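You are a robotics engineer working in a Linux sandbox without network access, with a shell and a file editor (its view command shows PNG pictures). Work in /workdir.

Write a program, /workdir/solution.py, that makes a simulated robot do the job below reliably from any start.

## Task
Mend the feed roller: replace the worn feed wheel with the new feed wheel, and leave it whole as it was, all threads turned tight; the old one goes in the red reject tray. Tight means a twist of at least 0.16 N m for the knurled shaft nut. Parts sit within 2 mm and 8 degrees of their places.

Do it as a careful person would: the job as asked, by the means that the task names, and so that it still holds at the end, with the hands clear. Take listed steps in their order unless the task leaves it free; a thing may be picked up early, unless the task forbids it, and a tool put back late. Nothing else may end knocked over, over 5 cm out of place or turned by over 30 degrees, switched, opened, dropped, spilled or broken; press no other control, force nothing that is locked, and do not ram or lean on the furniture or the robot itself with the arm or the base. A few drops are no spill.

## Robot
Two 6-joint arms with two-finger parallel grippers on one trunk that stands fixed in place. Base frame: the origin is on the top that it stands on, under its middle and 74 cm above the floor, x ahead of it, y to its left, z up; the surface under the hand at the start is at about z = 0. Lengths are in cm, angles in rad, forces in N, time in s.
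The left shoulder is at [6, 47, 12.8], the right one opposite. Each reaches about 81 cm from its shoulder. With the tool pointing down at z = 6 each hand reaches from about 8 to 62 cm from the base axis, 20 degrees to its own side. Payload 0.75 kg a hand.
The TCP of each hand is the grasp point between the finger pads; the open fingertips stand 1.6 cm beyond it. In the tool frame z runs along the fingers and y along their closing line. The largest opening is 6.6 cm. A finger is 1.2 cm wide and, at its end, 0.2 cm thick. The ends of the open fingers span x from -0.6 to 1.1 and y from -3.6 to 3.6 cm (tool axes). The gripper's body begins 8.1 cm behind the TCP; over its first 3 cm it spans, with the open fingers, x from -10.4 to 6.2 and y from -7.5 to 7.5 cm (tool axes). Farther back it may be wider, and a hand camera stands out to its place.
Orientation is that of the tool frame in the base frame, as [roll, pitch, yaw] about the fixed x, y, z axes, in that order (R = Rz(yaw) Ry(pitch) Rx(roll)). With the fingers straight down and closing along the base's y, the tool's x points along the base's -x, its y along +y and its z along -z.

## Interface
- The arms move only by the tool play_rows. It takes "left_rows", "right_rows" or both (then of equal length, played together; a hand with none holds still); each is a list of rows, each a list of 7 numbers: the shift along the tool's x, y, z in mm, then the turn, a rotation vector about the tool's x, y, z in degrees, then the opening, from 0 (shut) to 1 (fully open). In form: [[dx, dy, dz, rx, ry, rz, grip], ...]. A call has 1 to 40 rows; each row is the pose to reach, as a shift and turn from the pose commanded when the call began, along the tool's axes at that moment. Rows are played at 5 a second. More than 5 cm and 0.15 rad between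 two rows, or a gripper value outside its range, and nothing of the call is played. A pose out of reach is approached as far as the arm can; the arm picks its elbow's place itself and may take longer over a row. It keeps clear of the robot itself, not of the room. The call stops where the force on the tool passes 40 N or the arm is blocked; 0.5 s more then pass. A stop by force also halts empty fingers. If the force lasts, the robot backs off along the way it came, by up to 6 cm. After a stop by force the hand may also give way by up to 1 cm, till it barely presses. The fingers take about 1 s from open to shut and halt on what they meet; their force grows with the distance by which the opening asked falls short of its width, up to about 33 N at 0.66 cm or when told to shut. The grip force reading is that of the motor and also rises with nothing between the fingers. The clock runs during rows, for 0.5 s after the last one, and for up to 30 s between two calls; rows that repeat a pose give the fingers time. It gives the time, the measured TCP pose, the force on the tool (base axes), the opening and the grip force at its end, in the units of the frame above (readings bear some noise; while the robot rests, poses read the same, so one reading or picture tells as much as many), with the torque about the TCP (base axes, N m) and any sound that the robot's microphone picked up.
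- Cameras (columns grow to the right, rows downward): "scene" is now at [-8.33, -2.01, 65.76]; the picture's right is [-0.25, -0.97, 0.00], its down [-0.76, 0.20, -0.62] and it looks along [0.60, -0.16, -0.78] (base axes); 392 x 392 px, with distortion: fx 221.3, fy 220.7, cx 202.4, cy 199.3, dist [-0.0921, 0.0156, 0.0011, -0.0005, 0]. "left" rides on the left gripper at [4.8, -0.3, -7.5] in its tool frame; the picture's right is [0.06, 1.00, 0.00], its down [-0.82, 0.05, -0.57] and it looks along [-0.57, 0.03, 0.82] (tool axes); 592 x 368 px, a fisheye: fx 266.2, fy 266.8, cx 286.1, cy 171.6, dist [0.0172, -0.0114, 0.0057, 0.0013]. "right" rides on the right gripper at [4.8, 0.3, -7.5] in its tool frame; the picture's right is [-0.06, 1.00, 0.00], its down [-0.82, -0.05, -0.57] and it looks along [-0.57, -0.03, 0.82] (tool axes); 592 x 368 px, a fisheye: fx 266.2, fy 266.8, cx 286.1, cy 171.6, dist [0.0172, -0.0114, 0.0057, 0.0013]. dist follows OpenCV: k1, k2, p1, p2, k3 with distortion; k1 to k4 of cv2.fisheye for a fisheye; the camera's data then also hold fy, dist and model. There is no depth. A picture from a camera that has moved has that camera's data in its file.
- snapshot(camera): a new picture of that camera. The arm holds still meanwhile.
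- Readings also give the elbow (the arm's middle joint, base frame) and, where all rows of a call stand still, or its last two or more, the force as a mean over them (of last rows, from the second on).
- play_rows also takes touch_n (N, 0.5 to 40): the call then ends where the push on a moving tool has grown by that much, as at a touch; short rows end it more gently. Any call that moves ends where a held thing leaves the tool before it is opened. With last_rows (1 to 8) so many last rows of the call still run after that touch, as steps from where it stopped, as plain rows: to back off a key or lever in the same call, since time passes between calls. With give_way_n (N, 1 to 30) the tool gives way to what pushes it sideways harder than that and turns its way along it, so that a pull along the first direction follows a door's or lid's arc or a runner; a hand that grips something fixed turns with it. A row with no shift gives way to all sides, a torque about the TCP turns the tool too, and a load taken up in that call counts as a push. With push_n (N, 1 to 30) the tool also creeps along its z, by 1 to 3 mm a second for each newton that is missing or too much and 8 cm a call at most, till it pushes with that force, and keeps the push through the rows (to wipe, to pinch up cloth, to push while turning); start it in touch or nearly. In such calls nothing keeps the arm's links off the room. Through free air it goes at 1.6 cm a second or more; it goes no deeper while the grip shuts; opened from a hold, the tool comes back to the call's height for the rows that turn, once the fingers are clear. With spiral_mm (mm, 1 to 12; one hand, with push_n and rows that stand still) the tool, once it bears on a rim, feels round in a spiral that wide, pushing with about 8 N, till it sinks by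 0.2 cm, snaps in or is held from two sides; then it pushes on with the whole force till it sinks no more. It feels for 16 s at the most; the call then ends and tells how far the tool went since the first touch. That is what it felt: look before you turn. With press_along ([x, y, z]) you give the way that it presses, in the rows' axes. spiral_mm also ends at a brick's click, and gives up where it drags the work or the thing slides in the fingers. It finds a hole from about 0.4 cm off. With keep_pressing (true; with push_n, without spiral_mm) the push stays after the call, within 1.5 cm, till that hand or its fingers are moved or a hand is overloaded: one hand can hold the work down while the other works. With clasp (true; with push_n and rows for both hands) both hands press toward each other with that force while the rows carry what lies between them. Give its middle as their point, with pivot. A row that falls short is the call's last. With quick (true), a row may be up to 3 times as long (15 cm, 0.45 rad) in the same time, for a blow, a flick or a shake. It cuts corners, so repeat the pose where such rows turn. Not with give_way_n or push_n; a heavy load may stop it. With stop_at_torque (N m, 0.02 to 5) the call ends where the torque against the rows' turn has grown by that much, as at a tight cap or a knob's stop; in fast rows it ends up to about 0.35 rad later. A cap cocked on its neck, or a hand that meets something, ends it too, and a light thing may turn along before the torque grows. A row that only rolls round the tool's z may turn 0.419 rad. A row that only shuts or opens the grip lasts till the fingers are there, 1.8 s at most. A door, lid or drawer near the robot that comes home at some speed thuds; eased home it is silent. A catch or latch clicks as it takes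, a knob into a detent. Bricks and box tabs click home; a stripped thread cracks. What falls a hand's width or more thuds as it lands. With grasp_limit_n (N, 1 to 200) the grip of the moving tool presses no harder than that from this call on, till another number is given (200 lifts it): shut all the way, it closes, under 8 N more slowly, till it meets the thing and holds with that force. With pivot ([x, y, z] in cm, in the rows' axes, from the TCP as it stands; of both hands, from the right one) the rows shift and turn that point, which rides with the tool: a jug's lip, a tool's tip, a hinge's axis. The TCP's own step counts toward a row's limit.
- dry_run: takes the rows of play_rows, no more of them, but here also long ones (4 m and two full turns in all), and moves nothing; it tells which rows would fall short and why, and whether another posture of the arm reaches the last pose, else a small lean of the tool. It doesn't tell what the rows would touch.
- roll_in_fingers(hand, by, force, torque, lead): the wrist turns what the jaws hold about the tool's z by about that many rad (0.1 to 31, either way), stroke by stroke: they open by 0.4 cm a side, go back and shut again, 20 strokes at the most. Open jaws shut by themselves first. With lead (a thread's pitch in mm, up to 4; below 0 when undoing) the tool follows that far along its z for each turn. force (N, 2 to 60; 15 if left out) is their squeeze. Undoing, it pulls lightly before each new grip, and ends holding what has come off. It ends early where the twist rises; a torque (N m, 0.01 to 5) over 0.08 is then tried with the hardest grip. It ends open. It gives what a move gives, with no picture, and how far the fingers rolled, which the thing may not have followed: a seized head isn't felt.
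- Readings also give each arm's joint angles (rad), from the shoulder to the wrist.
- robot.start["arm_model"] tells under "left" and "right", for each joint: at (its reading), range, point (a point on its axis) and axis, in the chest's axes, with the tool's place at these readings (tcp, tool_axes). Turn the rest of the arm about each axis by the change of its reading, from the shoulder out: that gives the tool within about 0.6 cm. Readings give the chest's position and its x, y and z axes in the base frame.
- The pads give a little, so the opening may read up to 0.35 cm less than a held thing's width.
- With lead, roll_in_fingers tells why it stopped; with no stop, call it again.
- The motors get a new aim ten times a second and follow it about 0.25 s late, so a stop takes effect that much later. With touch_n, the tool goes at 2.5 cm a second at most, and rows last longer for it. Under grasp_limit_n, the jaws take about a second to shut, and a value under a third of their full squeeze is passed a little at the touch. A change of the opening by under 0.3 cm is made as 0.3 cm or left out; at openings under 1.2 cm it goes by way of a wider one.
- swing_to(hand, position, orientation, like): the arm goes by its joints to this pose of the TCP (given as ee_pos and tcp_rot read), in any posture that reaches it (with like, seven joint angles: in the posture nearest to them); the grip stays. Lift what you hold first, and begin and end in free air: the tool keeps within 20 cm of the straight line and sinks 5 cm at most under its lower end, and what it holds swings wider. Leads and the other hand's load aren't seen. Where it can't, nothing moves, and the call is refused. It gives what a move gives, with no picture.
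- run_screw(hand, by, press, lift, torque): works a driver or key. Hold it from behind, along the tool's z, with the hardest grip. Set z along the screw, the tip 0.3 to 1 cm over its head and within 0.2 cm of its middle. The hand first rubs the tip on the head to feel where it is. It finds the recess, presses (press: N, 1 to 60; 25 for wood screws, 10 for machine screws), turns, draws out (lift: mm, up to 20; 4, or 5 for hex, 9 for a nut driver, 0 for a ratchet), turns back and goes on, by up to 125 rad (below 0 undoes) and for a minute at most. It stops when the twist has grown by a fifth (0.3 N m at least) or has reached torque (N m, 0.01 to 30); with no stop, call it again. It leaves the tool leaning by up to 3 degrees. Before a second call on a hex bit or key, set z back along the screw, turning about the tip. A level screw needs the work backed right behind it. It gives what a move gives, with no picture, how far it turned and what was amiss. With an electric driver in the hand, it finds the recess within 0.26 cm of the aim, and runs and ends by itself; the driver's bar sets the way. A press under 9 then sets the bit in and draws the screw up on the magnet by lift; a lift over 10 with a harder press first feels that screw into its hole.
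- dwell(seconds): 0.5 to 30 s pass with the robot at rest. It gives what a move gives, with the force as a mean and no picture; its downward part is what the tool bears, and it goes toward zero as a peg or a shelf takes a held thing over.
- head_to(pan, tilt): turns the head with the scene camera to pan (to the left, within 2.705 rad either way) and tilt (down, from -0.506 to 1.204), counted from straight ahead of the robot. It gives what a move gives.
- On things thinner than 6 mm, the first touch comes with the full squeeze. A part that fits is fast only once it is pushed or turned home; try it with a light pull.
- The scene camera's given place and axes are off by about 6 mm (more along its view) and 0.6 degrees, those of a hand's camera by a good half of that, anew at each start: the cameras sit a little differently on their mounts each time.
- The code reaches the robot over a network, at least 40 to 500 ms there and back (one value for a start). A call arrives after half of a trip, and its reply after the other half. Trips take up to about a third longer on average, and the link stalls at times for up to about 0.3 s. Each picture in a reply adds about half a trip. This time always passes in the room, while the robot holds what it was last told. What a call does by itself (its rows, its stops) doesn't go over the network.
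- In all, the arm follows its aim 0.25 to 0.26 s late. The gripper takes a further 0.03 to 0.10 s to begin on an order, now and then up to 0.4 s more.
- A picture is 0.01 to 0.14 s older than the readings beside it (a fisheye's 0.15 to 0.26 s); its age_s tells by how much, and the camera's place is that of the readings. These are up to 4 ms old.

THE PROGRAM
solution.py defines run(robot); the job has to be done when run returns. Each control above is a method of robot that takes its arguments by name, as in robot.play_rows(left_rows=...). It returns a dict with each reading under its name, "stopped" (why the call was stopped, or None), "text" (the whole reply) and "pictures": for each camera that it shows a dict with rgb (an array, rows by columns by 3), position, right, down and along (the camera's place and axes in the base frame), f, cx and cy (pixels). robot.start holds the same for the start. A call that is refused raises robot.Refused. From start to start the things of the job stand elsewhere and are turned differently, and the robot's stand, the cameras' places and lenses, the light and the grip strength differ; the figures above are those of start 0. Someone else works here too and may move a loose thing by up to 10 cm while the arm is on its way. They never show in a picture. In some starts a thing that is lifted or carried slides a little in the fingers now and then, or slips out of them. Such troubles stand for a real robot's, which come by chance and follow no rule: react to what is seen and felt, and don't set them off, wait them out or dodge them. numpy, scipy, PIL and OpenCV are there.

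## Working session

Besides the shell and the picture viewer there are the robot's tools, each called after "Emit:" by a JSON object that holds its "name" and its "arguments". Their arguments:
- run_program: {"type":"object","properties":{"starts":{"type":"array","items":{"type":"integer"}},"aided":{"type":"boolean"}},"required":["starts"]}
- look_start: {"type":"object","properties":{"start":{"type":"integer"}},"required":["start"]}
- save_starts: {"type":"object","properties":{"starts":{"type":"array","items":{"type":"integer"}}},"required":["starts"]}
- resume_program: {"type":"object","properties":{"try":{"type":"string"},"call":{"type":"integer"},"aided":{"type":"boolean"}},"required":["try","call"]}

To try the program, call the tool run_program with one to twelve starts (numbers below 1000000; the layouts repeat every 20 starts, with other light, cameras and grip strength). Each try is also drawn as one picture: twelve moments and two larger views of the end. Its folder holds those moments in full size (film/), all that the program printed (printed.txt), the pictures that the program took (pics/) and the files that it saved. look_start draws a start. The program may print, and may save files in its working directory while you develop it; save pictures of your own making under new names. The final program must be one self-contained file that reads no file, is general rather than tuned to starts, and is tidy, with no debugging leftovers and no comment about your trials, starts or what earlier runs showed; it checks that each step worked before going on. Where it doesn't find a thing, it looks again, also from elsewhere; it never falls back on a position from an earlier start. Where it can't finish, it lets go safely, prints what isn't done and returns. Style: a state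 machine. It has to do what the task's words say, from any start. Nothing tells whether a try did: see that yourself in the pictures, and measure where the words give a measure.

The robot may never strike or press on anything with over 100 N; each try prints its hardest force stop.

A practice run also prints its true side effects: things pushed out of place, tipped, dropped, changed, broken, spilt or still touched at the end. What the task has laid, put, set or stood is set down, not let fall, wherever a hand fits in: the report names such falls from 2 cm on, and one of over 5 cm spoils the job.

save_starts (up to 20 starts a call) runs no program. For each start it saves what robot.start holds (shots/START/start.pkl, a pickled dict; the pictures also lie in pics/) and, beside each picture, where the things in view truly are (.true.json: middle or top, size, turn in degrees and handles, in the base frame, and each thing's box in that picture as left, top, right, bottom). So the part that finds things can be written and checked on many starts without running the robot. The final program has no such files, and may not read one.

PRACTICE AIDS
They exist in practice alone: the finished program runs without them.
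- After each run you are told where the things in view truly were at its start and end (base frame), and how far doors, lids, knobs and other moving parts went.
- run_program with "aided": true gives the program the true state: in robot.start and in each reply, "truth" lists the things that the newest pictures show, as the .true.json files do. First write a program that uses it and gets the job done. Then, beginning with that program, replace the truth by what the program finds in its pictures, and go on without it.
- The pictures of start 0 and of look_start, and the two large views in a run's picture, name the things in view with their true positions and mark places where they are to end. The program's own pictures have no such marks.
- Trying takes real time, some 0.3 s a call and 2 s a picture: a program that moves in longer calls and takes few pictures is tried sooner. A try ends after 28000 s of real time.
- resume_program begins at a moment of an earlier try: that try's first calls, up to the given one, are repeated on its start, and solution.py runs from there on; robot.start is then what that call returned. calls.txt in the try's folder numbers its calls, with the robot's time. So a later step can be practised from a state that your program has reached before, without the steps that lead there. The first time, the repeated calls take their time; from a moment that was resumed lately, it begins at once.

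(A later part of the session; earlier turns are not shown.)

```bash
cd /workdir; cat src/a_head.py src/c_things.py
```

```text
"""Mends the feed roller: takes the stack off its shaft down to the worn wheel, lays that wheel in
the reject tray, and builds the stack up again with the new wheel. Lengths are in cm, angles in rad.
"""
import contextlib
import copy
import math
from collections import Counter
from dataclasses import dataclass, replace
from enum import Enum, auto

import cv2
import numpy as np
from scipy import ndimage
from scipy.optimize import least_squares
from scipy.spatial.transform import Rotation

# ---------------------------------------------------------------- poses, as 4 x 4 matrices

UP = np.array([0.0, 0.0, 1.0])
inv = np.linalg.inv
norm = np.linalg.norm
rad = math.radians


def unit(v):
    return v / np.maximum(norm(v, axis=-1, keepdims=True), 1e-12)


def wrap(angle, period=2 * math.pi):
    return (angle + period / 2) % period - period / 2


def pose(shift=(0, 0, 0), turn=(0, 0, 0)):
    """The pose with this origin and rotation vector."""
    result = np.eye(4)
    result[:3, :3] = cv2.Rodrigues(np.array(turn, float))[0]
    result[:3, 3] = shift
    return result


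def upright(x, y, z, yaw=0.0):
    return pose((x, y, z), (0, 0, yaw))


def shifted(frame, by):
    return pose(by) @ frame


def moved(frame, step):
    """The frame after a shift and a turn (six numbers) along its own axes."""
    return frame @ pose(step[:3], step[3:])


def step_between(first, second):
    """The step by which moved() takes the first frame to the second."""
    change = inv(first) @ second
    return np.r_[change[:3, 3], Rotation.from_matrix(change[:3, :3]).as_rotvec()]


def apply(frame, points):
    return np.asarray(points) @ frame[:3, :3].T + frame[:3, 3]


def yaw_of(frame):
    return math.atan2(frame[1, 0] - frame[0, 1], frame[0, 0] + frame[1, 1])


def tilt_of(frame):
    return math.acos(np.clip(frame[2, 2], -1, 1))


def apart(first, second):
    """The distance between two poses as seen from above."""
    return norm(first[:2, 3] - second[:2, 3])


# ---------------------------------------------------------------- the things of the job


@dataclass
class Zone:
    """A ring at some height of a thing that shows a paint, or that does not."""
    paint: str
    height: float
    inner: np.ndarray
    outer: np.ndarray
    wanted: bool = True


@dataclass(eq=False)
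class Kind:
    """A sort of thing, modelled about its middle."""
    name: str
    solids: list
    zones: list
    width: float = 0.0          # across the place where it is gripped
    tips: float = 0.0           # height of the gripping fingertips above its foot
    key: np.ndarray = None      # the bore, where that has to line up with the shaft
    period: float = rad(60)     # the steps in which it may be turned on the shaft
    repeat: float = 0.0         # the turn from one of its teeth to the next
    round: bool = True
    ground: str = "ground"      # the paint of what it may stand on
    gone: float = 0.6           # the share of that paint in its place that shows it to be gone

    @property
    def half(self):
        return max(solid.top for solid in self.solids)

    @property
    def radius(self):
        return max(solid.outline.max() for solid in self.solids)

    def height_at(self, tilt):
        """How high its middle is above what it stands on, when it is tilted."""
        return self.solids[0].outline.max() * math.sin(tilt) + self.half * abs(math.cos(tilt))

    @property
    def core(self):
        """A ring of points within its body."""
        body = self.solids[0]
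        return circuit(0.82 * body.outline, (body.bottom + body.top) / 2)[::10]

    def absence(self, picture, seen):
        """How much bare ground a picture shows where it would be at a pose in the camera's frame."""
        return picture.paint_at(self.ground, apply(seen, self.core))

    def likeness(self, picture, seen):
        """How well the colours agree with such a pose."""
        zone, side = self.zones[0], np.sign(inv(seen)[2, 3])
        face = circuit((zone.inner + zone.outer) / 2, side * zone.height)[::15]
        paint = max(picture.paint_at(zone.paint, apply(seen, points)) for points in (face, self.core))
        return min(1.0, 1.5 * paint) * (1 - self.absence(picture, seen))**2


def ring(paint, height, inner, outer, wanted=True):
    return Zone(paint, height, disc(inner), disc(outer), wanted)


def toothed(count, root, tip, first):
    flank = np.clip((1 - abs(wrap(ANGLES - first, 2 * math.pi / count)) * count / math.pi) / 0.84, 0, 1)
    return root + (tip - root) * flank**2.1


HEXAGON = polygon([0.89] * 6, rad(30))
DOUBLE_D = np.minimum(disc(0.81), polygon([9, 0.6, 9, 0.6]))
HUB = Solid(disc(1.71), -1.2, 1.2, "any", counts=(40, 0))

WHEEL = Kind("feed wheel", [Solid(disc(2.495), -1.12, 1.12, "orange", disc(1.71), 0.12, (64, 0)), HUB],
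             [ring("orange", 1.2, 1.85, 2.3), ring("grey", 1.2, 1.15, 1.6), ring("orange", 0, 3.4, 4, False)],
             width=5.0, tips=0.75, key=HEXAGON)
WORN_WHEEL = Kind("worn feed wheel", [Solid(disc(2.45), -1.13, 1.13, "brown", disc(1.71), counts=(0, 0)), HUB],
                  [ring("brown", 1.2, 1.85, 2.25), ring("grey", 1.2, 1.15, 1.6)], width=4.9, tips=0.9)
SPACER = Kind("spacer", [Solid(disc(1.5), -0.8, 0.8, "dark", disc(1.06), 0.08, (48, 16))],
              [ring("black", 0.8, 1.1, 1.45), ring("black", 0, 2.1, 2.6, False), ring("grey", 0.8, 0.7, 1.0, False)],
              width=3.0, tips=0.45)
BEARING = Kind("bearing", [Solid(disc(1.75), -0.55, 0.55, "any", disc(1.5), counts=(0, 0)),
                           Solid(disc(1.5), -0.55, 0.55, "dark", disc(1.04), counts=(48, 36)),
                           Solid(disc(1.04), -0.55, 0.55, "any", disc(0.78), counts=(0, 0))],
               [ring("black", 0.55, 1.12, 1.42), ring("black", 0.55, 1.6, 2.2, False),
                ring("wood", 0.55, 0.8, 1.7, False), ring("black", 0.55, 0.75, 0.95, False)],
               width=3.5, tips=0.2)
SPROCKET = Kind("sprocket", [Solid(toothed(14, 2.33, 2.76, rad(2.2)), -0.8, -0.35, "dark", DOUBLE_D, counts=(150, 0)),
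                             Solid(disc(1.5), -0.35, 0.8, "dark", DOUBLE_D, counts=(0, 0))],
                [ring("black", 0, 1.1, 2.1), ring("black", -0.6, 3.1, 3.6, False)],
                width=3.0, tips=0.75, key=DOUBLE_D, period=math.pi, repeat=2 * math.pi / 14)
NUT = Kind("nut", [Solid(disc(1.5), -0.7, 0.7, "any", disc(0.51), 0.075, (48, 16))],
           [ring("gold", 0.7, 0.7, 1.3), ring("gold", 0, 2.1, 2.6, False)], width=3.0, tips=0.4, period=0.0)

# A fall may leave a part upside down, which matters for these two. The sprocket is then gripped by its teeth.
UPTURNED_SPROCKET = Kind("upturned sprocket",
                         [Solid(toothed(14, 2.33, 2.76, 0), 0.35, 0.8, "dark", DOUBLE_D, counts=(150, 0)),
                          Solid(disc(1.5), -0.8, 0.35, "dark", DOUBLE_D, counts=(0, 0))],
                         SPROCKET.zones, width=5.55, tips=0.4, repeat=SPROCKET.repeat)
UPTURNED_NUT = replace(NUT, name="upturned nut")
RIGHTED = {UPTURNED_SPROCKET: SPROCKET, UPTURNED_NUT: NUT}


def best_way_up(kind, hold):
    """A part's pose in the tool's frame; where its faces are alike, the one nearer the hand counts as its top."""
    alike = kind not in (*RIGHTED, *RIGHTED.values())
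    return hold @ DOWN if alike and hold[2, 2] > 0 else hold


TRAY_SIDES = polygon([5.0, 6.5, 5.0, 6.5])
TRAY_WALLS = Solid(TRAY_SIDES, -1.5, 1.5, "red", TRAY_SIDES - 0.6, counts=(0, 0))
TRAY_FLOOR = 0.4
TRAY = Kind("reject tray", [Solid(TRAY_SIDES, -1.5, 1.5, "red", counts=(80, 0))],
            [Zone("red", 1.5, disc(0), TRAY_SIDES - 0.5), Zone("red", 0, TRAY_SIDES + 1.5, TRAY_SIDES + 3, False)],
            round=False, ground="wood", gone=0.25)

# The roller, about the foot of its shaft: the fixed pieces, and the parts with the heights of their middles.
BASE = [Solid(polygon([3.95, 4.45, 3.95, 4.45]), 0, 1.2, "blue", rounding=0.2, counts=(64, 0)),
        Solid(polygon([1.175, 6.665, 1.175, 6.665]), 0, 0.83, "blue", rounding=0.05, counts=(80, 0))]
SHAFT = [Solid(disc(2.3), 1.2, 3.3, "blue", counts=(0, 0)),
         Solid(disc(1.75), 3.3, 4.4, "grey", counts=(0, 0)),
         Solid(disc(0.9), 4.4, 14.7, "grey", counts=(0, 0)),
         Solid(disc(0.72), 14.7, 17.45, "grey", counts=(0, 0)),
         Solid(disc(0.4), 17.45, 18.4, "grey", counts=(0, 0))]
STACK = [(WHEEL, 5.6), (SPACER, 7.6), (WHEEL, 9.6), (SPACER, 11.6), (WHEEL, 13.6), (BEARING, 15.4),
         (SPROCKET, 16.8), (NUT, 18.3)]
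ROLLER_ZONES = [ring("blue", 1.2, 2.8, 3.8), ring("wood", 9.6, 0, 1.8, False), ring("black", 16.4, 0, 2.4)]
SHAFT_TOP = 18.4
STEPS = (SHAFT_TOP, 17.45, 15.85, 14.75)    # the tops of the shaft's thread, flats, round and hexagon
PITCH = 0.15
FLAT = rad(6)       # the greatest tilt of a thing that counts as lying flat


def only(paints, solids):
    """The edges of these solids that bound one of these paints."""
    def edges(eye):
        points, normals, found = visible_edges(solids, eye)
        keep = np.isin(found, paints)
        return points[keep], normals[keep], found[keep]
    return edges


def fit_thing(picture, kind, guess, spread, reaches=(8, 5, 3, 2, 2), others=()):
    """Fits a thing near a guessed pose in the camera's frame; the other solids are given in its own."""
    turns = np.linspace(-0.5, 0.5, 5)[1:] * kind.repeat if kind.repeat else [0.0]
    spread = (*spread, 0.2 if kind.repeat or not kind.round else 0.01)
    fits = [fit_edges(picture, lambda eye: visible_edges(kind.solids, eye, others),
                      guess @ upright(0, 0, 0, turn), spread, reaches) for turn in turns]
    return replace(max(fits, key=lambda fit: fit.count), kind=kind)


def best_of(picture, fits):
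    """The best of some fits of things, or None if none of them convinces."""
    fits = [fit for fit in fits if fit.support > 0.45 and fit.count >= 14 and (fit.kind.round or fit.share > 0.5)
            and fit.kind.likeness(picture, fit.pose) > 0.3]
    return max(fits, key=lambda fit: fit.count * fit.support, default=None)


def keyed(picture, kind, seen):
    """A pose in the camera's frame, turned about its axis to the way the bore is seen to lie."""
    if kind.key is None:
        return seen
    turns = np.arange(0, kind.period - 1e-6, kind.repeat or rad(1))
    rim, tangents = trace(kind.key, 60)
    strength = []
    for turn in turns:
        frame = seen @ upright(0, 0, kind.half, turn)
        pixels = picture.project(apply(frame, rim))
        along = unit(picture.project(apply(frame, rim + 0.01 * tangents)) - pixels)
        strength.append(np.tanh(picture.edge_strength("any", pixels, along[:, ::-1] * (1, -1), np.zeros(1))).mean())
    if kind.repeat:
        turn = turns[np.argmax(strength)]
    else:
        peak = np.maximum(np.array(strength) - np.percentile(strength, 70), 0) ** 2
        turn = np.angle((peak * np.exp(2j * math.pi * turns / kind.period)).sum()) * kind.period / (2 * math.pi)
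    return seen @ upright(0, 0, 0, wrap(turn, kind.period))


def fit_near(picture, kind, guess):
    """Fits a thing near a guessed pose in the base frame; one that lies flat is kept so. The narrow search is
    for a shiny face, whose dark bore would draw the wide one off the rim."""
    seen = inv(picture.camera) @ guess
    flat = (0.6, 0.6, 0.004 * norm(seen[:3, 3]) + 0.05, 0.008, 0.008)
    spread = flat if tilt_of(guess) < FLAT else (0.4, 0.4, 0.4, 0.1, 0.1)
    fits = [fit_thing(picture, kind, seen, spread, reaches) for reaches in ((10, 7, 4, 3, 2, 2), (4, 3, 2, 2))]
    return max(fits, key=lambda fit: fit.count)


def fit_tilted(picture, kind, point, floor, tilt):
    """Fits a part that leans by about a tilt, or stands on its edge, where the picture shows a point."""
    middle, on_edge, fits = picture.on_ray(point, floor + kind.height_at(tilt)), tilt > rad(80), []
    spread = (0.8, 0.1, 0.8, 0.015, 0.3) if on_edge else (0.8, 0.8, 0.8, 0.3, 0.3)
    for toward in np.radians(np.arange(0, 180, 22.5) if on_edge else np.arange(0, 360, 45)):
        guess = inv(picture.camera) @ upright(*middle, toward) @ pose(turn=(tilt, 0, 0))
        fit = fit_thing(picture, kind, guess, spread, (12, 8, 5, 3, 2))
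        place = picture.camera @ fit.pose
        if fit.support > 0.6 and -0.6 < place[2, 3] - floor - kind.height_at(tilt_of(place)) < 1.8:
            fits.append(fit)
    return fits


# ---------------------------------------------------------------- the bench

CELL = 0.25
CORNER = np.array([0.0, -70.0])
GRID = CORNER + CELL * np.stack(np.meshgrid(np.arange(300), np.arange(380), indexing="ij"), -1)


def bench_pixels(picture, height, every=1):
    """Where the picture shows the bench's cells, taken at a height."""
    cells = GRID[::every, ::every]
    return picture.project(apply(inv(picture.camera), np.dstack([cells, np.full(cells.shape[:2], height)])))


def spot(picture, zones, height, yaws=(0.0,), least=0.2, most=4):
    """The likeliest poses of a thing whose middle is at this height, best first."""
    scores = np.ones((len(yaws), *GRID.shape[:2]), np.float32)
    for zone in zones:
        pixels = bench_pixels(picture, height + zone.height)
        seen = np.float32(picture.shows(pixels))
        shown = sample(picture.maps[zone.paint], pixels)
        shown = (shown if zone.wanted else 1 - shown) * seen
        span = CELL * np.arange(-int(zone.outer.max() / CELL), int(zone.outer.max() / CELL) + 1)
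        radius, direction = np.hypot(span[:, None], span), np.arctan2(span, span[:, None])
        for score, yaw in zip(scores, yaws):
            index = np.rint(wrap(direction - yaw) * 360 / math.pi).astype(int)
            kernel = np.float32((radius >= zone.inner[index]) & (radius <= zone.outer[index]))
            kernel /= kernel.sum()
            covered = cv2.filter2D(seen, -1, kernel, borderType=cv2.BORDER_CONSTANT)
            matched = cv2.filter2D(shown, -1, kernel, borderType=cv2.BORDER_CONSTANT)
            score *= matched / np.maximum(covered, 0.6 if zone.wanted else 0.3)
    best, places = scores.max(0), []
    while len(places) < most and best.max() > least:
        cell = np.unravel_index(best.argmax(), best.shape)
        places.append(upright(*GRID[cell], height, yaws[scores[:, cell[0], cell[1]].argmax()]))
        best[norm(GRID - GRID[cell], axis=-1) < 3] = 0
    return places


def spot_flat(picture, kind):
    return spot(picture, kind.zones, kind.half, (0.0,) if kind.round else np.radians(np.arange(0, 180, 15)))


def spot_lumps(picture, kind):
    """Places where something no bigger than a part lies on the bench, the roller's base or the tray."""
    zones = [ring("ground", 0, 0, 0.8 * kind.radius, False), ring("ground", 0, kind.radius + 1, kind.radius + 2)]
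    return spot(picture, zones, kind.half, least=0.3, most=3)


class Bench:
    """How high things may stand on the bench: a place is known free where wood was seen behind it."""
    LEVELS = (24, 20, 16, 13, 10, 8, 6, 4.5, 3, 1.5, 0)
    UNSEEN = 28.0
    WALL = 100.0
    MARGINS = (0.0, 0.5, 1.0, 1.5, 2.0)

    def __init__(self):
        self.cells = GRID[::2, ::2]
        self.heights = np.full(self.cells.shape[:2], self.UNSEEN, np.float32)

    def carve(self, picture):
        bare = cv2.erode(cv2.medianBlur(picture.maps["wood"], 5), np.ones((3, 3)))
        for level in self.LEVELS:
            if level < picture.camera[2, 3] - 6:
                pixels = bench_pixels(picture, level, 2)
                free = picture.shows(pixels) & (sample(bare, pixels) > 0.6)
                self.heights[free] = np.minimum(self.heights[free], level)

    def block(self, place):
        self.heights[encloses(place, disc(4), self.cells)] = 4

    def showing(self, things, gone=()):
        """A copy on which known things take the place of what was seen about them; those gone leave none."""
        other = copy.deepcopy(self)
        for place, solids in (*things, *gone):
            other.heights[encloses(place, np.max([solid.outline for solid in solids], 0) + 1, self.cells)] = 0
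        other.heights = cv2.morphologyEx(other.heights, cv2.MORPH_OPEN, np.ones((3, 3)))    # slivers hide nothing
        for place, solids in things:
            for solid in solids:
                covered = encloses(place, solid.outline, self.cells) & ~encloses(place, solid.bore, self.cells)
                other.heights[covered] = np.maximum(other.heights[covered], place[2, 3] + solid.top)
        return other

    def open_about(self, place, radius):
        """Whether the bench is low for the most part round a thing of this radius."""
        return np.mean(self.walled()[self.cells_under(apply(place, circuit(disc(radius + 2), 0)))] < 3.5) > 0.55

    def cells_under(self, points):
        cells = np.rint((points[:, :2] - CORNER) / (2 * CELL)).astype(int)
        return tuple(np.clip(cells, 0, np.array(self.heights.shape) - 1).T)

    def walled(self):
        """The heights, with walls all round as much of the bench top as has been seen."""
        outline = cv2.convexHull(1 + np.argwhere(self.heights[1:-1, 1:-1].T < self.UNSEEN).astype(np.int32))
        return np.where(cv2.fillConvexPoly(np.zeros_like(self.heights), outline, 1), self.heights, self.WALL)

    def gauge(self):
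        """A function that tells how far points stay clear, up to the widest margin."""
        heights = self.walled()
        grown = np.array([cv2.dilate(heights, cv2.getStructuringElement(cv2.MORPH_ELLIPSE, (2 * k + 1,) * 2))
                          for k in range(len(self.MARGINS))])
        grown = np.where(grown > 0, grown + np.minimum(self.MARGINS, 1.0)[:, None, None], -1)

        def room(points):
            row, column = self.cells_under(points)
            touching = (points[:, 2] < grown[:, row, column]).sum(1)
            if touching[0]:
                return -math.inf
            return 0.5 * (touching[1:] == 0).sum() - 0.4 * math.tanh(touching.sum() / 200)
        return room
```

```bash
cd /workdir; cat src/e_scene.py; cat dev/flats.py dev/tilts.py
```

```text
# ---------------------------------------------------------------- what is known of the workplace


class Setback(Exception):
    """A step did not work."""


class Where(Enum):
    SEATED = auto()     # in its place on the shaft
    HANGING = auto()    # on the shaft, but not home
    HAND = auto()
    BENCH = auto()      # flat on the bench
    ASTRAY = auto()     # leaning, on its edge, upside down or on something else
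    TRAY = auto()
    LOST = auto()       # to be looked for, first where it was last


@dataclass(eq=False)
class Thing:
    kind: Kind
    where: Where
    seat: float = None          # the height of its middle on the shaft
    place: np.ndarray = None

    def __str__(self):
        return "the " + self.kind.name

    @property
    def lying(self):
        return self.where in (Where.BENCH, Where.ASTRAY, Where.TRAY)

    @property
    def looks(self):
        """The kinds that a picture may show it to be."""
        either_way = (SPROCKET, UPTURNED_SPROCKET)
        return either_way if self.kind in either_way else (self.kind,)

    def gone_in(self, picture):
        return self.kind.absence(picture, inv(picture.camera) @ self.place) > self.kind.gone


class Scene:
    """Keeps track of the roller, its parts, the tray and the free bench, from the hand's pictures."""

    def __init__(self, arm):
        self.arm = arm
        self.calibration = Calibration(arm)
        self.bench = Bench()
        self.stack = [Thing(kind, Where.SEATED, seat) for kind, seat in STACK]
        self.worn = Thing(WORN_WHEEL, Where.LOST)
        self.tray = Thing(TRAY, Where.LOST)
        self.things = [self.tray, self.worn, *self.stack]
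        self.tight = True

    @property
    def roller(self):
        return self.calibration.roller

    def on_shaft(self, height):
        return self.roller @ upright(0, 0, height)

    def column(self):
        """The shaft's solids and those of the parts that are seated on it."""
        return SHAFT + [solid.raised(part.seat) for part in self.things if part.where is Where.SEATED
                        for solid in part.kind.solids]

    def lying_parts(self, apart_from=None):
        return [(part.place, part.kind.solids) for part in self.things
                if part.lying and part not in (self.tray, apart_from)]

    def in_tray(self, place):
        return self.tray.lying and encloses(self.tray.place, TRAY_WALLS.bore, place[:3, 3])

    def floor_under(self, place):
        floors = [solid.top for solid in BASE if encloses(self.roller, solid.outline, place[:3, 3])]
        return TRAY_FLOOR if self.in_tray(place) else max(floors, default=0.0)

    # ------------------------------------------------------------ the roller

    def sight_fingers(self, picture):
        """Fits the open fingers in a picture and takes the fit into the calibration."""
        bare = copy.copy(picture)
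        bare.hidden = 0 * picture.hidden
        fit = fit_edges(bare, finger_edges(picture.width), inv(self.arm.mount),
                        (0.35, 0.35, 0.45, 0.006, 0.006, 0.006), (24, 20, 14, 8, 5, 3, 2))
        if fit.support > 0.75:
            self.calibration.add(fit)

    def find_roller(self, pictures):
        """Begins the calibration with the picture that shows the roller best, and tells whether one does."""
        self.calibration = calibration = Calibration(self.arm)
        for picture in pictures:
            self.sight_fingers(picture)
        edges = only(("blue", "orange"), BASE + self.column())
        fits = [(fit_edges(picture, edges, inv(picture.camera) @ place @ upright(0, 0, 0, yaw),
                           (1.5, 1.5, 1.5, 0.05, 0.05, 0.2), (14, 10, 6, 4, 2, 2)), picture)
                for picture in map(self.arm.placed, pictures)
                for place in spot(picture, ROLLER_ZONES, 0, least=0.1, most=2)
                for yaw in np.radians(np.arange(-90, 90, 30))]
        fits = [(fit, picture) for fit, picture in fits if fit.support > 0.4 and fit.count > 35]
        if fits:
            fit, picture = max(fits, key=lambda entry: entry[0].count * entry[0].support)
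            found = picture.camera @ fit.pose
            calibration.origin = upright(*found[:2, 3], 0, yaw_of(found))
            calibration.add(fit, picture.joints)
        return bool(fits)

    def sight_roller(self, picture, reaches=(4, 3, 2)):
        """Fits the roller in a picture and takes the fit into the calibration."""
        guess, solids = inv(picture.camera) @ self.roller, BASE + self.column()
        spread = np.array([1, 1, 1, 0.03, 0.03, 0.04]) * reaches[0] / 16
        fit = fit_edges(picture, only(("blue", "orange"), solids), guess, spread, reaches)
        fit = fit_edges(picture, only(("blue", "orange", "any"), solids), guess, spread, (2, 2), fit.pose)
        seen = fit.support > 0.4 and fit.count > 30
        if seen:
            self.calibration.add(fit, picture.joints)
        return seen

    def find_worn(self, pictures):
        """Finds the wheel whose tread has lost its colour; the new wheel then takes its place in the stack."""
        def orange(picture, seat):
            towards = unit((picture.camera - self.roller)[:3, 3] * (1, 1, 0))
            tread = circuit(disc(2.45), seat - 0.2)
            points = self.roller[:3, 3] + tread[tread @ towards > 2]
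            return picture.paint_at("orange", apply(inv(picture.camera), points))
        shown = {wheel: np.mean([orange(self.arm.placed(picture), wheel.seat) for picture in pictures])
                 for wheel in self.stack if wheel.kind is WHEEL}
        spare = min(shown, key=shown.get)
        if shown[spare] > 0.5 * np.median(list(shown.values())):
            raise Setback("no wheel on the roller looks worn")
        spare.where, self.worn.where, self.worn.seat = Where.LOST, Where.SEATED, spare.seat
        for part in self.things:
            if part.where is Where.SEATED:
                part.place = self.on_shaft(part.seat)

    def find_on_shaft(self, picture, part):
        """Looks for a part at its seat and on the steps of the shaft, and tells whether it is there."""
        kind = part.kind
        self.sight_roller(picture)
        self.arm.placed(picture)
        fits = [fit_thing(picture, kind, inv(picture.camera) @ self.on_shaft(height), (0.1, 0.1, 0.3, 0.03, 0.03),
                          others=[solid.raised(-height) for solid in SHAFT])
                for height in [part.seat] + [level + kind.half for level in STEPS if level > part.seat]]
        found = best_of(picture, fits)
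        if found is None:
            return False
        height = (picture.camera @ found.pose)[2, 3]
        home = abs(height - part.seat) < 0.35 and (self.tight or kind is not NUT)
        part.place = self.on_shaft(part.seat if home else height)
        part.where = Where.SEATED if home else Where.HANGING
        return True

    # ------------------------------------------------------------ the loose things

    def take_in(self, picture):
        """Maps the bench that a picture shows, and notes which things are no longer where they lay."""
        self.bench.carve(picture)
        for thing in self.things:
            if thing.lying and thing.gone_in(picture):
                thing.where = Where.LOST

    def without_others(self, picture, thing):
        return picture.hiding([(self.roller, self.column()), *self.lying_parts(thing)])

    def leads(self, picture, thing):
        """The places on the bench and within reach where a picture may show a thing, the likeliest first."""
        picture, kind, bench = self.without_others(picture, thing), thing.kind, self.surroundings()
        places = spot_flat(picture, kind)
        if kind.round:
            places = [place for place in places + spot_lumps(picture, kind) if bench.open_about(place, kind.radius)]
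        return [place for place in places if 9 < norm((place[:3, 3] - self.arm.kinematics.shoulder)[:2]) < 76]

    def guess(self, pictures, thing):
        """Notes where some pictures show a thing best, as the place to look for it."""
        fits = [(fit_near(picture, thing.kind, lead), picture) for picture in pictures
                for lead in spot_flat(self.without_others(picture, thing), thing.kind)]
        if fits:
            fit, picture = max(fits, key=lambda entry: entry[0].count * entry[0].support)
            thing.place = picture.camera @ fit.pose

    def recognise(self, picture, thing, near):
        """Looks for a thing about a place: flat, or else on its edge or leaning. Tells whether it is there."""
        kind = thing.kind
        leads = [(lead, self.floor_under(lead)) for lead in self.leads(picture, thing)
                 if apart(lead, near) < kind.radius + 3]
        picture = self.without_others(picture, thing)
        guesses = [upright(*picture.on_ray(lead[:3, 3], floor + kind.half), yaw_of(lead)) for lead, floor in leads]
        fits = [fit_near(picture, look, guess) for guess in guesses for look in thing.looks]
        found = best_of(picture, fits)
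        for tilts in ([90], [25, 55]):
            if kind.round and (found is None or found.support < 0.68):
                fits += [fit for lead, floor in leads[:3] for look in thing.looks for tilt in tilts
                         for fit in fit_tilted(picture, look, lead[:3, 3], floor, rad(tilt))]
                found = best_of(picture, fits)
        return self.note(picture, thing, found)

    def confirm(self, picture, part):
        """Measures a part where it is thought to lie, and tells whether it is there."""
        picture = self.without_others(picture, part)
        return self.note(picture, part, best_of(picture, [fit_near(picture, look, part.place) for look in part.looks]))

    def note(self, picture, thing, fit):
        if fit is None:
            thing.where = Where.LOST
            return False
        place = picture.camera @ fit.pose
        if fit.kind is NUT and place[:3, 2] @ thing.place[:3, 2] < -0.5:
            place = place @ DOWN    # its faces look alike: on its edge, it faces the way that it was stood
        flat = tilt_of(place) < FLAT
        thing.kind, thing.place = fit.kind, upright(*place[:3, 3], yaw_of(place)) if flat else place
        if thing is self.worn and self.in_tray(place):
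            thing.where = Where.TRAY
        elif flat and self.floor_under(place) == 0 and thing.kind not in RIGHTED:
            thing.where = Where.BENCH
        else:
            thing.where = Where.ASTRAY
        return True

    # ------------------------------------------------------------ room for the hand

    def surroundings(self, taken=None):
        """The bench with the known things on it, but for a part that is to be taken."""
        things = [(self.roller, BASE + self.column()), *self.lying_parts(taken)]
        if self.tray.lying:
            things.append((self.tray.place, [TRAY_WALLS]))
        return self.bench.showing(things, [] if taken is None else [(taken.place, taken.kind.solids)])

    def roomiest(self, options, width, taken=None):
        """Of some poses of the tool, each with its cost, the one with the most room for its cost."""
        gauge, best, score = self.surroundings(taken).gauge(), None, -math.inf
        for cost, tool in sorted(options, key=lambda option: option[0]):
            if Bench.MARGINS[-1] - cost <= score:
                break
            points = self.arm.kinematics.sweep(tool, width)
            if points is not None and gauge(points) - cost > score:
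                best, score = tool, gauge(points) - cost
        if best is None:
            raise Setback("the hand has no room")
        return best

    def parking_spots(self):
        """Free spots of the bench with their costs: those near the roller and far from all else cost least."""
        clear = 2 * CELL * ndimage.distance_transform_edt(self.surroundings().heights < 1)[::4, ::4].ravel()
        points = self.bench.cells[::4, ::4].reshape(-1, 2)
        reach = norm(points - self.arm.kinematics.shoulder[:2], axis=1)
        costs = 0.03 * norm(points - self.roller[:2, 3], axis=1) + 0.12 * np.maximum(0, 6.5 - clear)
        return [(costs[i], points[i]) for i in np.argsort(costs) if clear[i] > 4 and 22 < reach[i] < 50][:60]

    def tray_spots(self):
        return [(0.1 * abs(along), apply(self.tray.place, (0, along, 0))[:2]) for along in (0, -1.5, 1.5)]

exec(open('/workdir/dev/lab.py').read())
import re
from multiprocessing import Pool
def one(run):
    run=run.split('/')[-1]; out=[]
    cks=sorted(int(re.findall(r'ck_(\d+)',f)[0]) for f in glob.glob(f'/workdir/runs/{run}/ck_*.pkl'))
    _,P=pictures(run,lambda n,ex:ex['state'] in('FETCH','PARK') and ex['hold'] is None)
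    for p in P:
        job=checkpoint(run,max(c for c in cks if c<p.n)); sc=job.scene; nxt=checkpoint(run,min(c for c in cks if c>=p.n)); th=job.thing
        if p.ex['state']=='PARK': i=sc.things.index(th); ref=nxt.scene.things[i]
        else:
            m=[t for t in sc.things if t.kind.name==p.ex['part'] and t.where is Where.BENCH]
            if not m: continue
            th=ref=min(m,key=lambda t:apart(t.place,p.tool))
        if ref.where is not Where.BENCH: continue
        for o in [th]+[t for t in sc.things if t is not th and t.where is Where.BENCH and t.kind in(SPACER,) and apart(t.place,p.tool)<12]:
            near=(ref if o is th else o).place.copy(); px=p.project(apply(inv(p.camera),near[:3,3]+np.array([[0,0,0],[2,0,0],[-2,0,0],[0,2,0],[0,-2,0]])))
            if not p.shows(px).all(): continue
            w=o.where; o.where=Where.LOST; o.place=near; ok=sc.recognise(p,o,near)
            r='none' if not ok else 'tilt' if tilt_of(o.place)>FLAT else 'off' if apart(o.place,near)>0.5 else 'ok'
            out.append((o.kind.name,r,f'{run[9:]}:{p.n}')); o.place,o.where=near,w
    return out
R=sum(Pool(2).map(one,[r for a in sys.argv[1:] for r in sorted(glob.glob(f'/workdir/runs/{a}_*'))],1),[])
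print(sorted(Counter((k,r) for k,r,_ in R).items())); print([x for x in R if x[1]!='ok'])
exec(open('/workdir/dev/lab.py').read())
import re
from multiprocessing import Pool
def one(run):
    run=run.split('/')[-1]; out=[]
    cks=sorted(int(re.findall(r'ck_(\d+)',f)[0]) for f in glob.glob(f'/workdir/runs/{run}/ck_*.pkl'))
    _,P=pictures(run,lambda n,ex:ex['state']=='SEARCH' and ex['part']!='reject tray'); seen=[]
    for p in P:
        job=checkpoint(run,max(c for c in cks if c<p.n)); sc=job.scene
        th=[t for t in sc.things if t.where is Where.LOST and t.kind.name==p.ex['part']]
        if not th: continue
        th=th[0]; kind=th.kind; key={'nut':'shaft nut','worn feed wheel':'worn'}.get(kind.name,kind.name)
        base=np.array([t['centre'] for t in p.truth if 'centre' in t and abs(t['centre'][2]-5.6)<.1 and 'wheel' in t['name']] or [[np.nan]*3])[0]
        for t in p.truth:
            if key in t['name'] and 'centre' in t and t['centre'][2]<3 and (kind is WORN_WHEEL or 'worn' not in t['name']):
                c=np.array(t['centre']); c=c if np.isnan(base[0]) else apply(sc.roller,c-base*(1,1,0)); near=upright(*c)
                if apart(near,p.tool)>9 or any(o is not th and o.lying and apart(o.place,near)<2 for o in sc.things): continue
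                if any(norm(c-a)<1 and norm(p.tool[:3,3]-b)<2 for a,b in seen): continue
                seen.append((c,p.tool[:3,3]))
                ok=sc.recognise(p,th,near); tt=min(t['tilt'],180-t['tilt']); gt=math.degrees(tilt_of(th.place)); gt=min(gt,180-gt); e=norm(th.place[:3,3]-c)
                out.append((tt,not ok or abs(gt-tt)>7 or e>0.5,f"{run[1:3]}_{run[9:]}:{p.n} {kind.name[:7]} T{t['tilt']} z{p.tool[2,3]:.0f} "+(f"t{gt:.0f} e{e:.1f} axis {math.degrees(math.atan2(th.place[1,2],th.place[0,2]))%180:.0f}" if ok else 'NONE')))
    return out
R=sum(Pool(2).map(one,[r for a in sys.argv[1:] for r in sorted(glob.glob(f'/workdir/runs/{a}_*'))],1),[])
for t,bad,r in sorted(R,key=lambda r:-r[0]):
    if t>6 or bad: print(r,'<<' if bad else '')
print(len(R))
```

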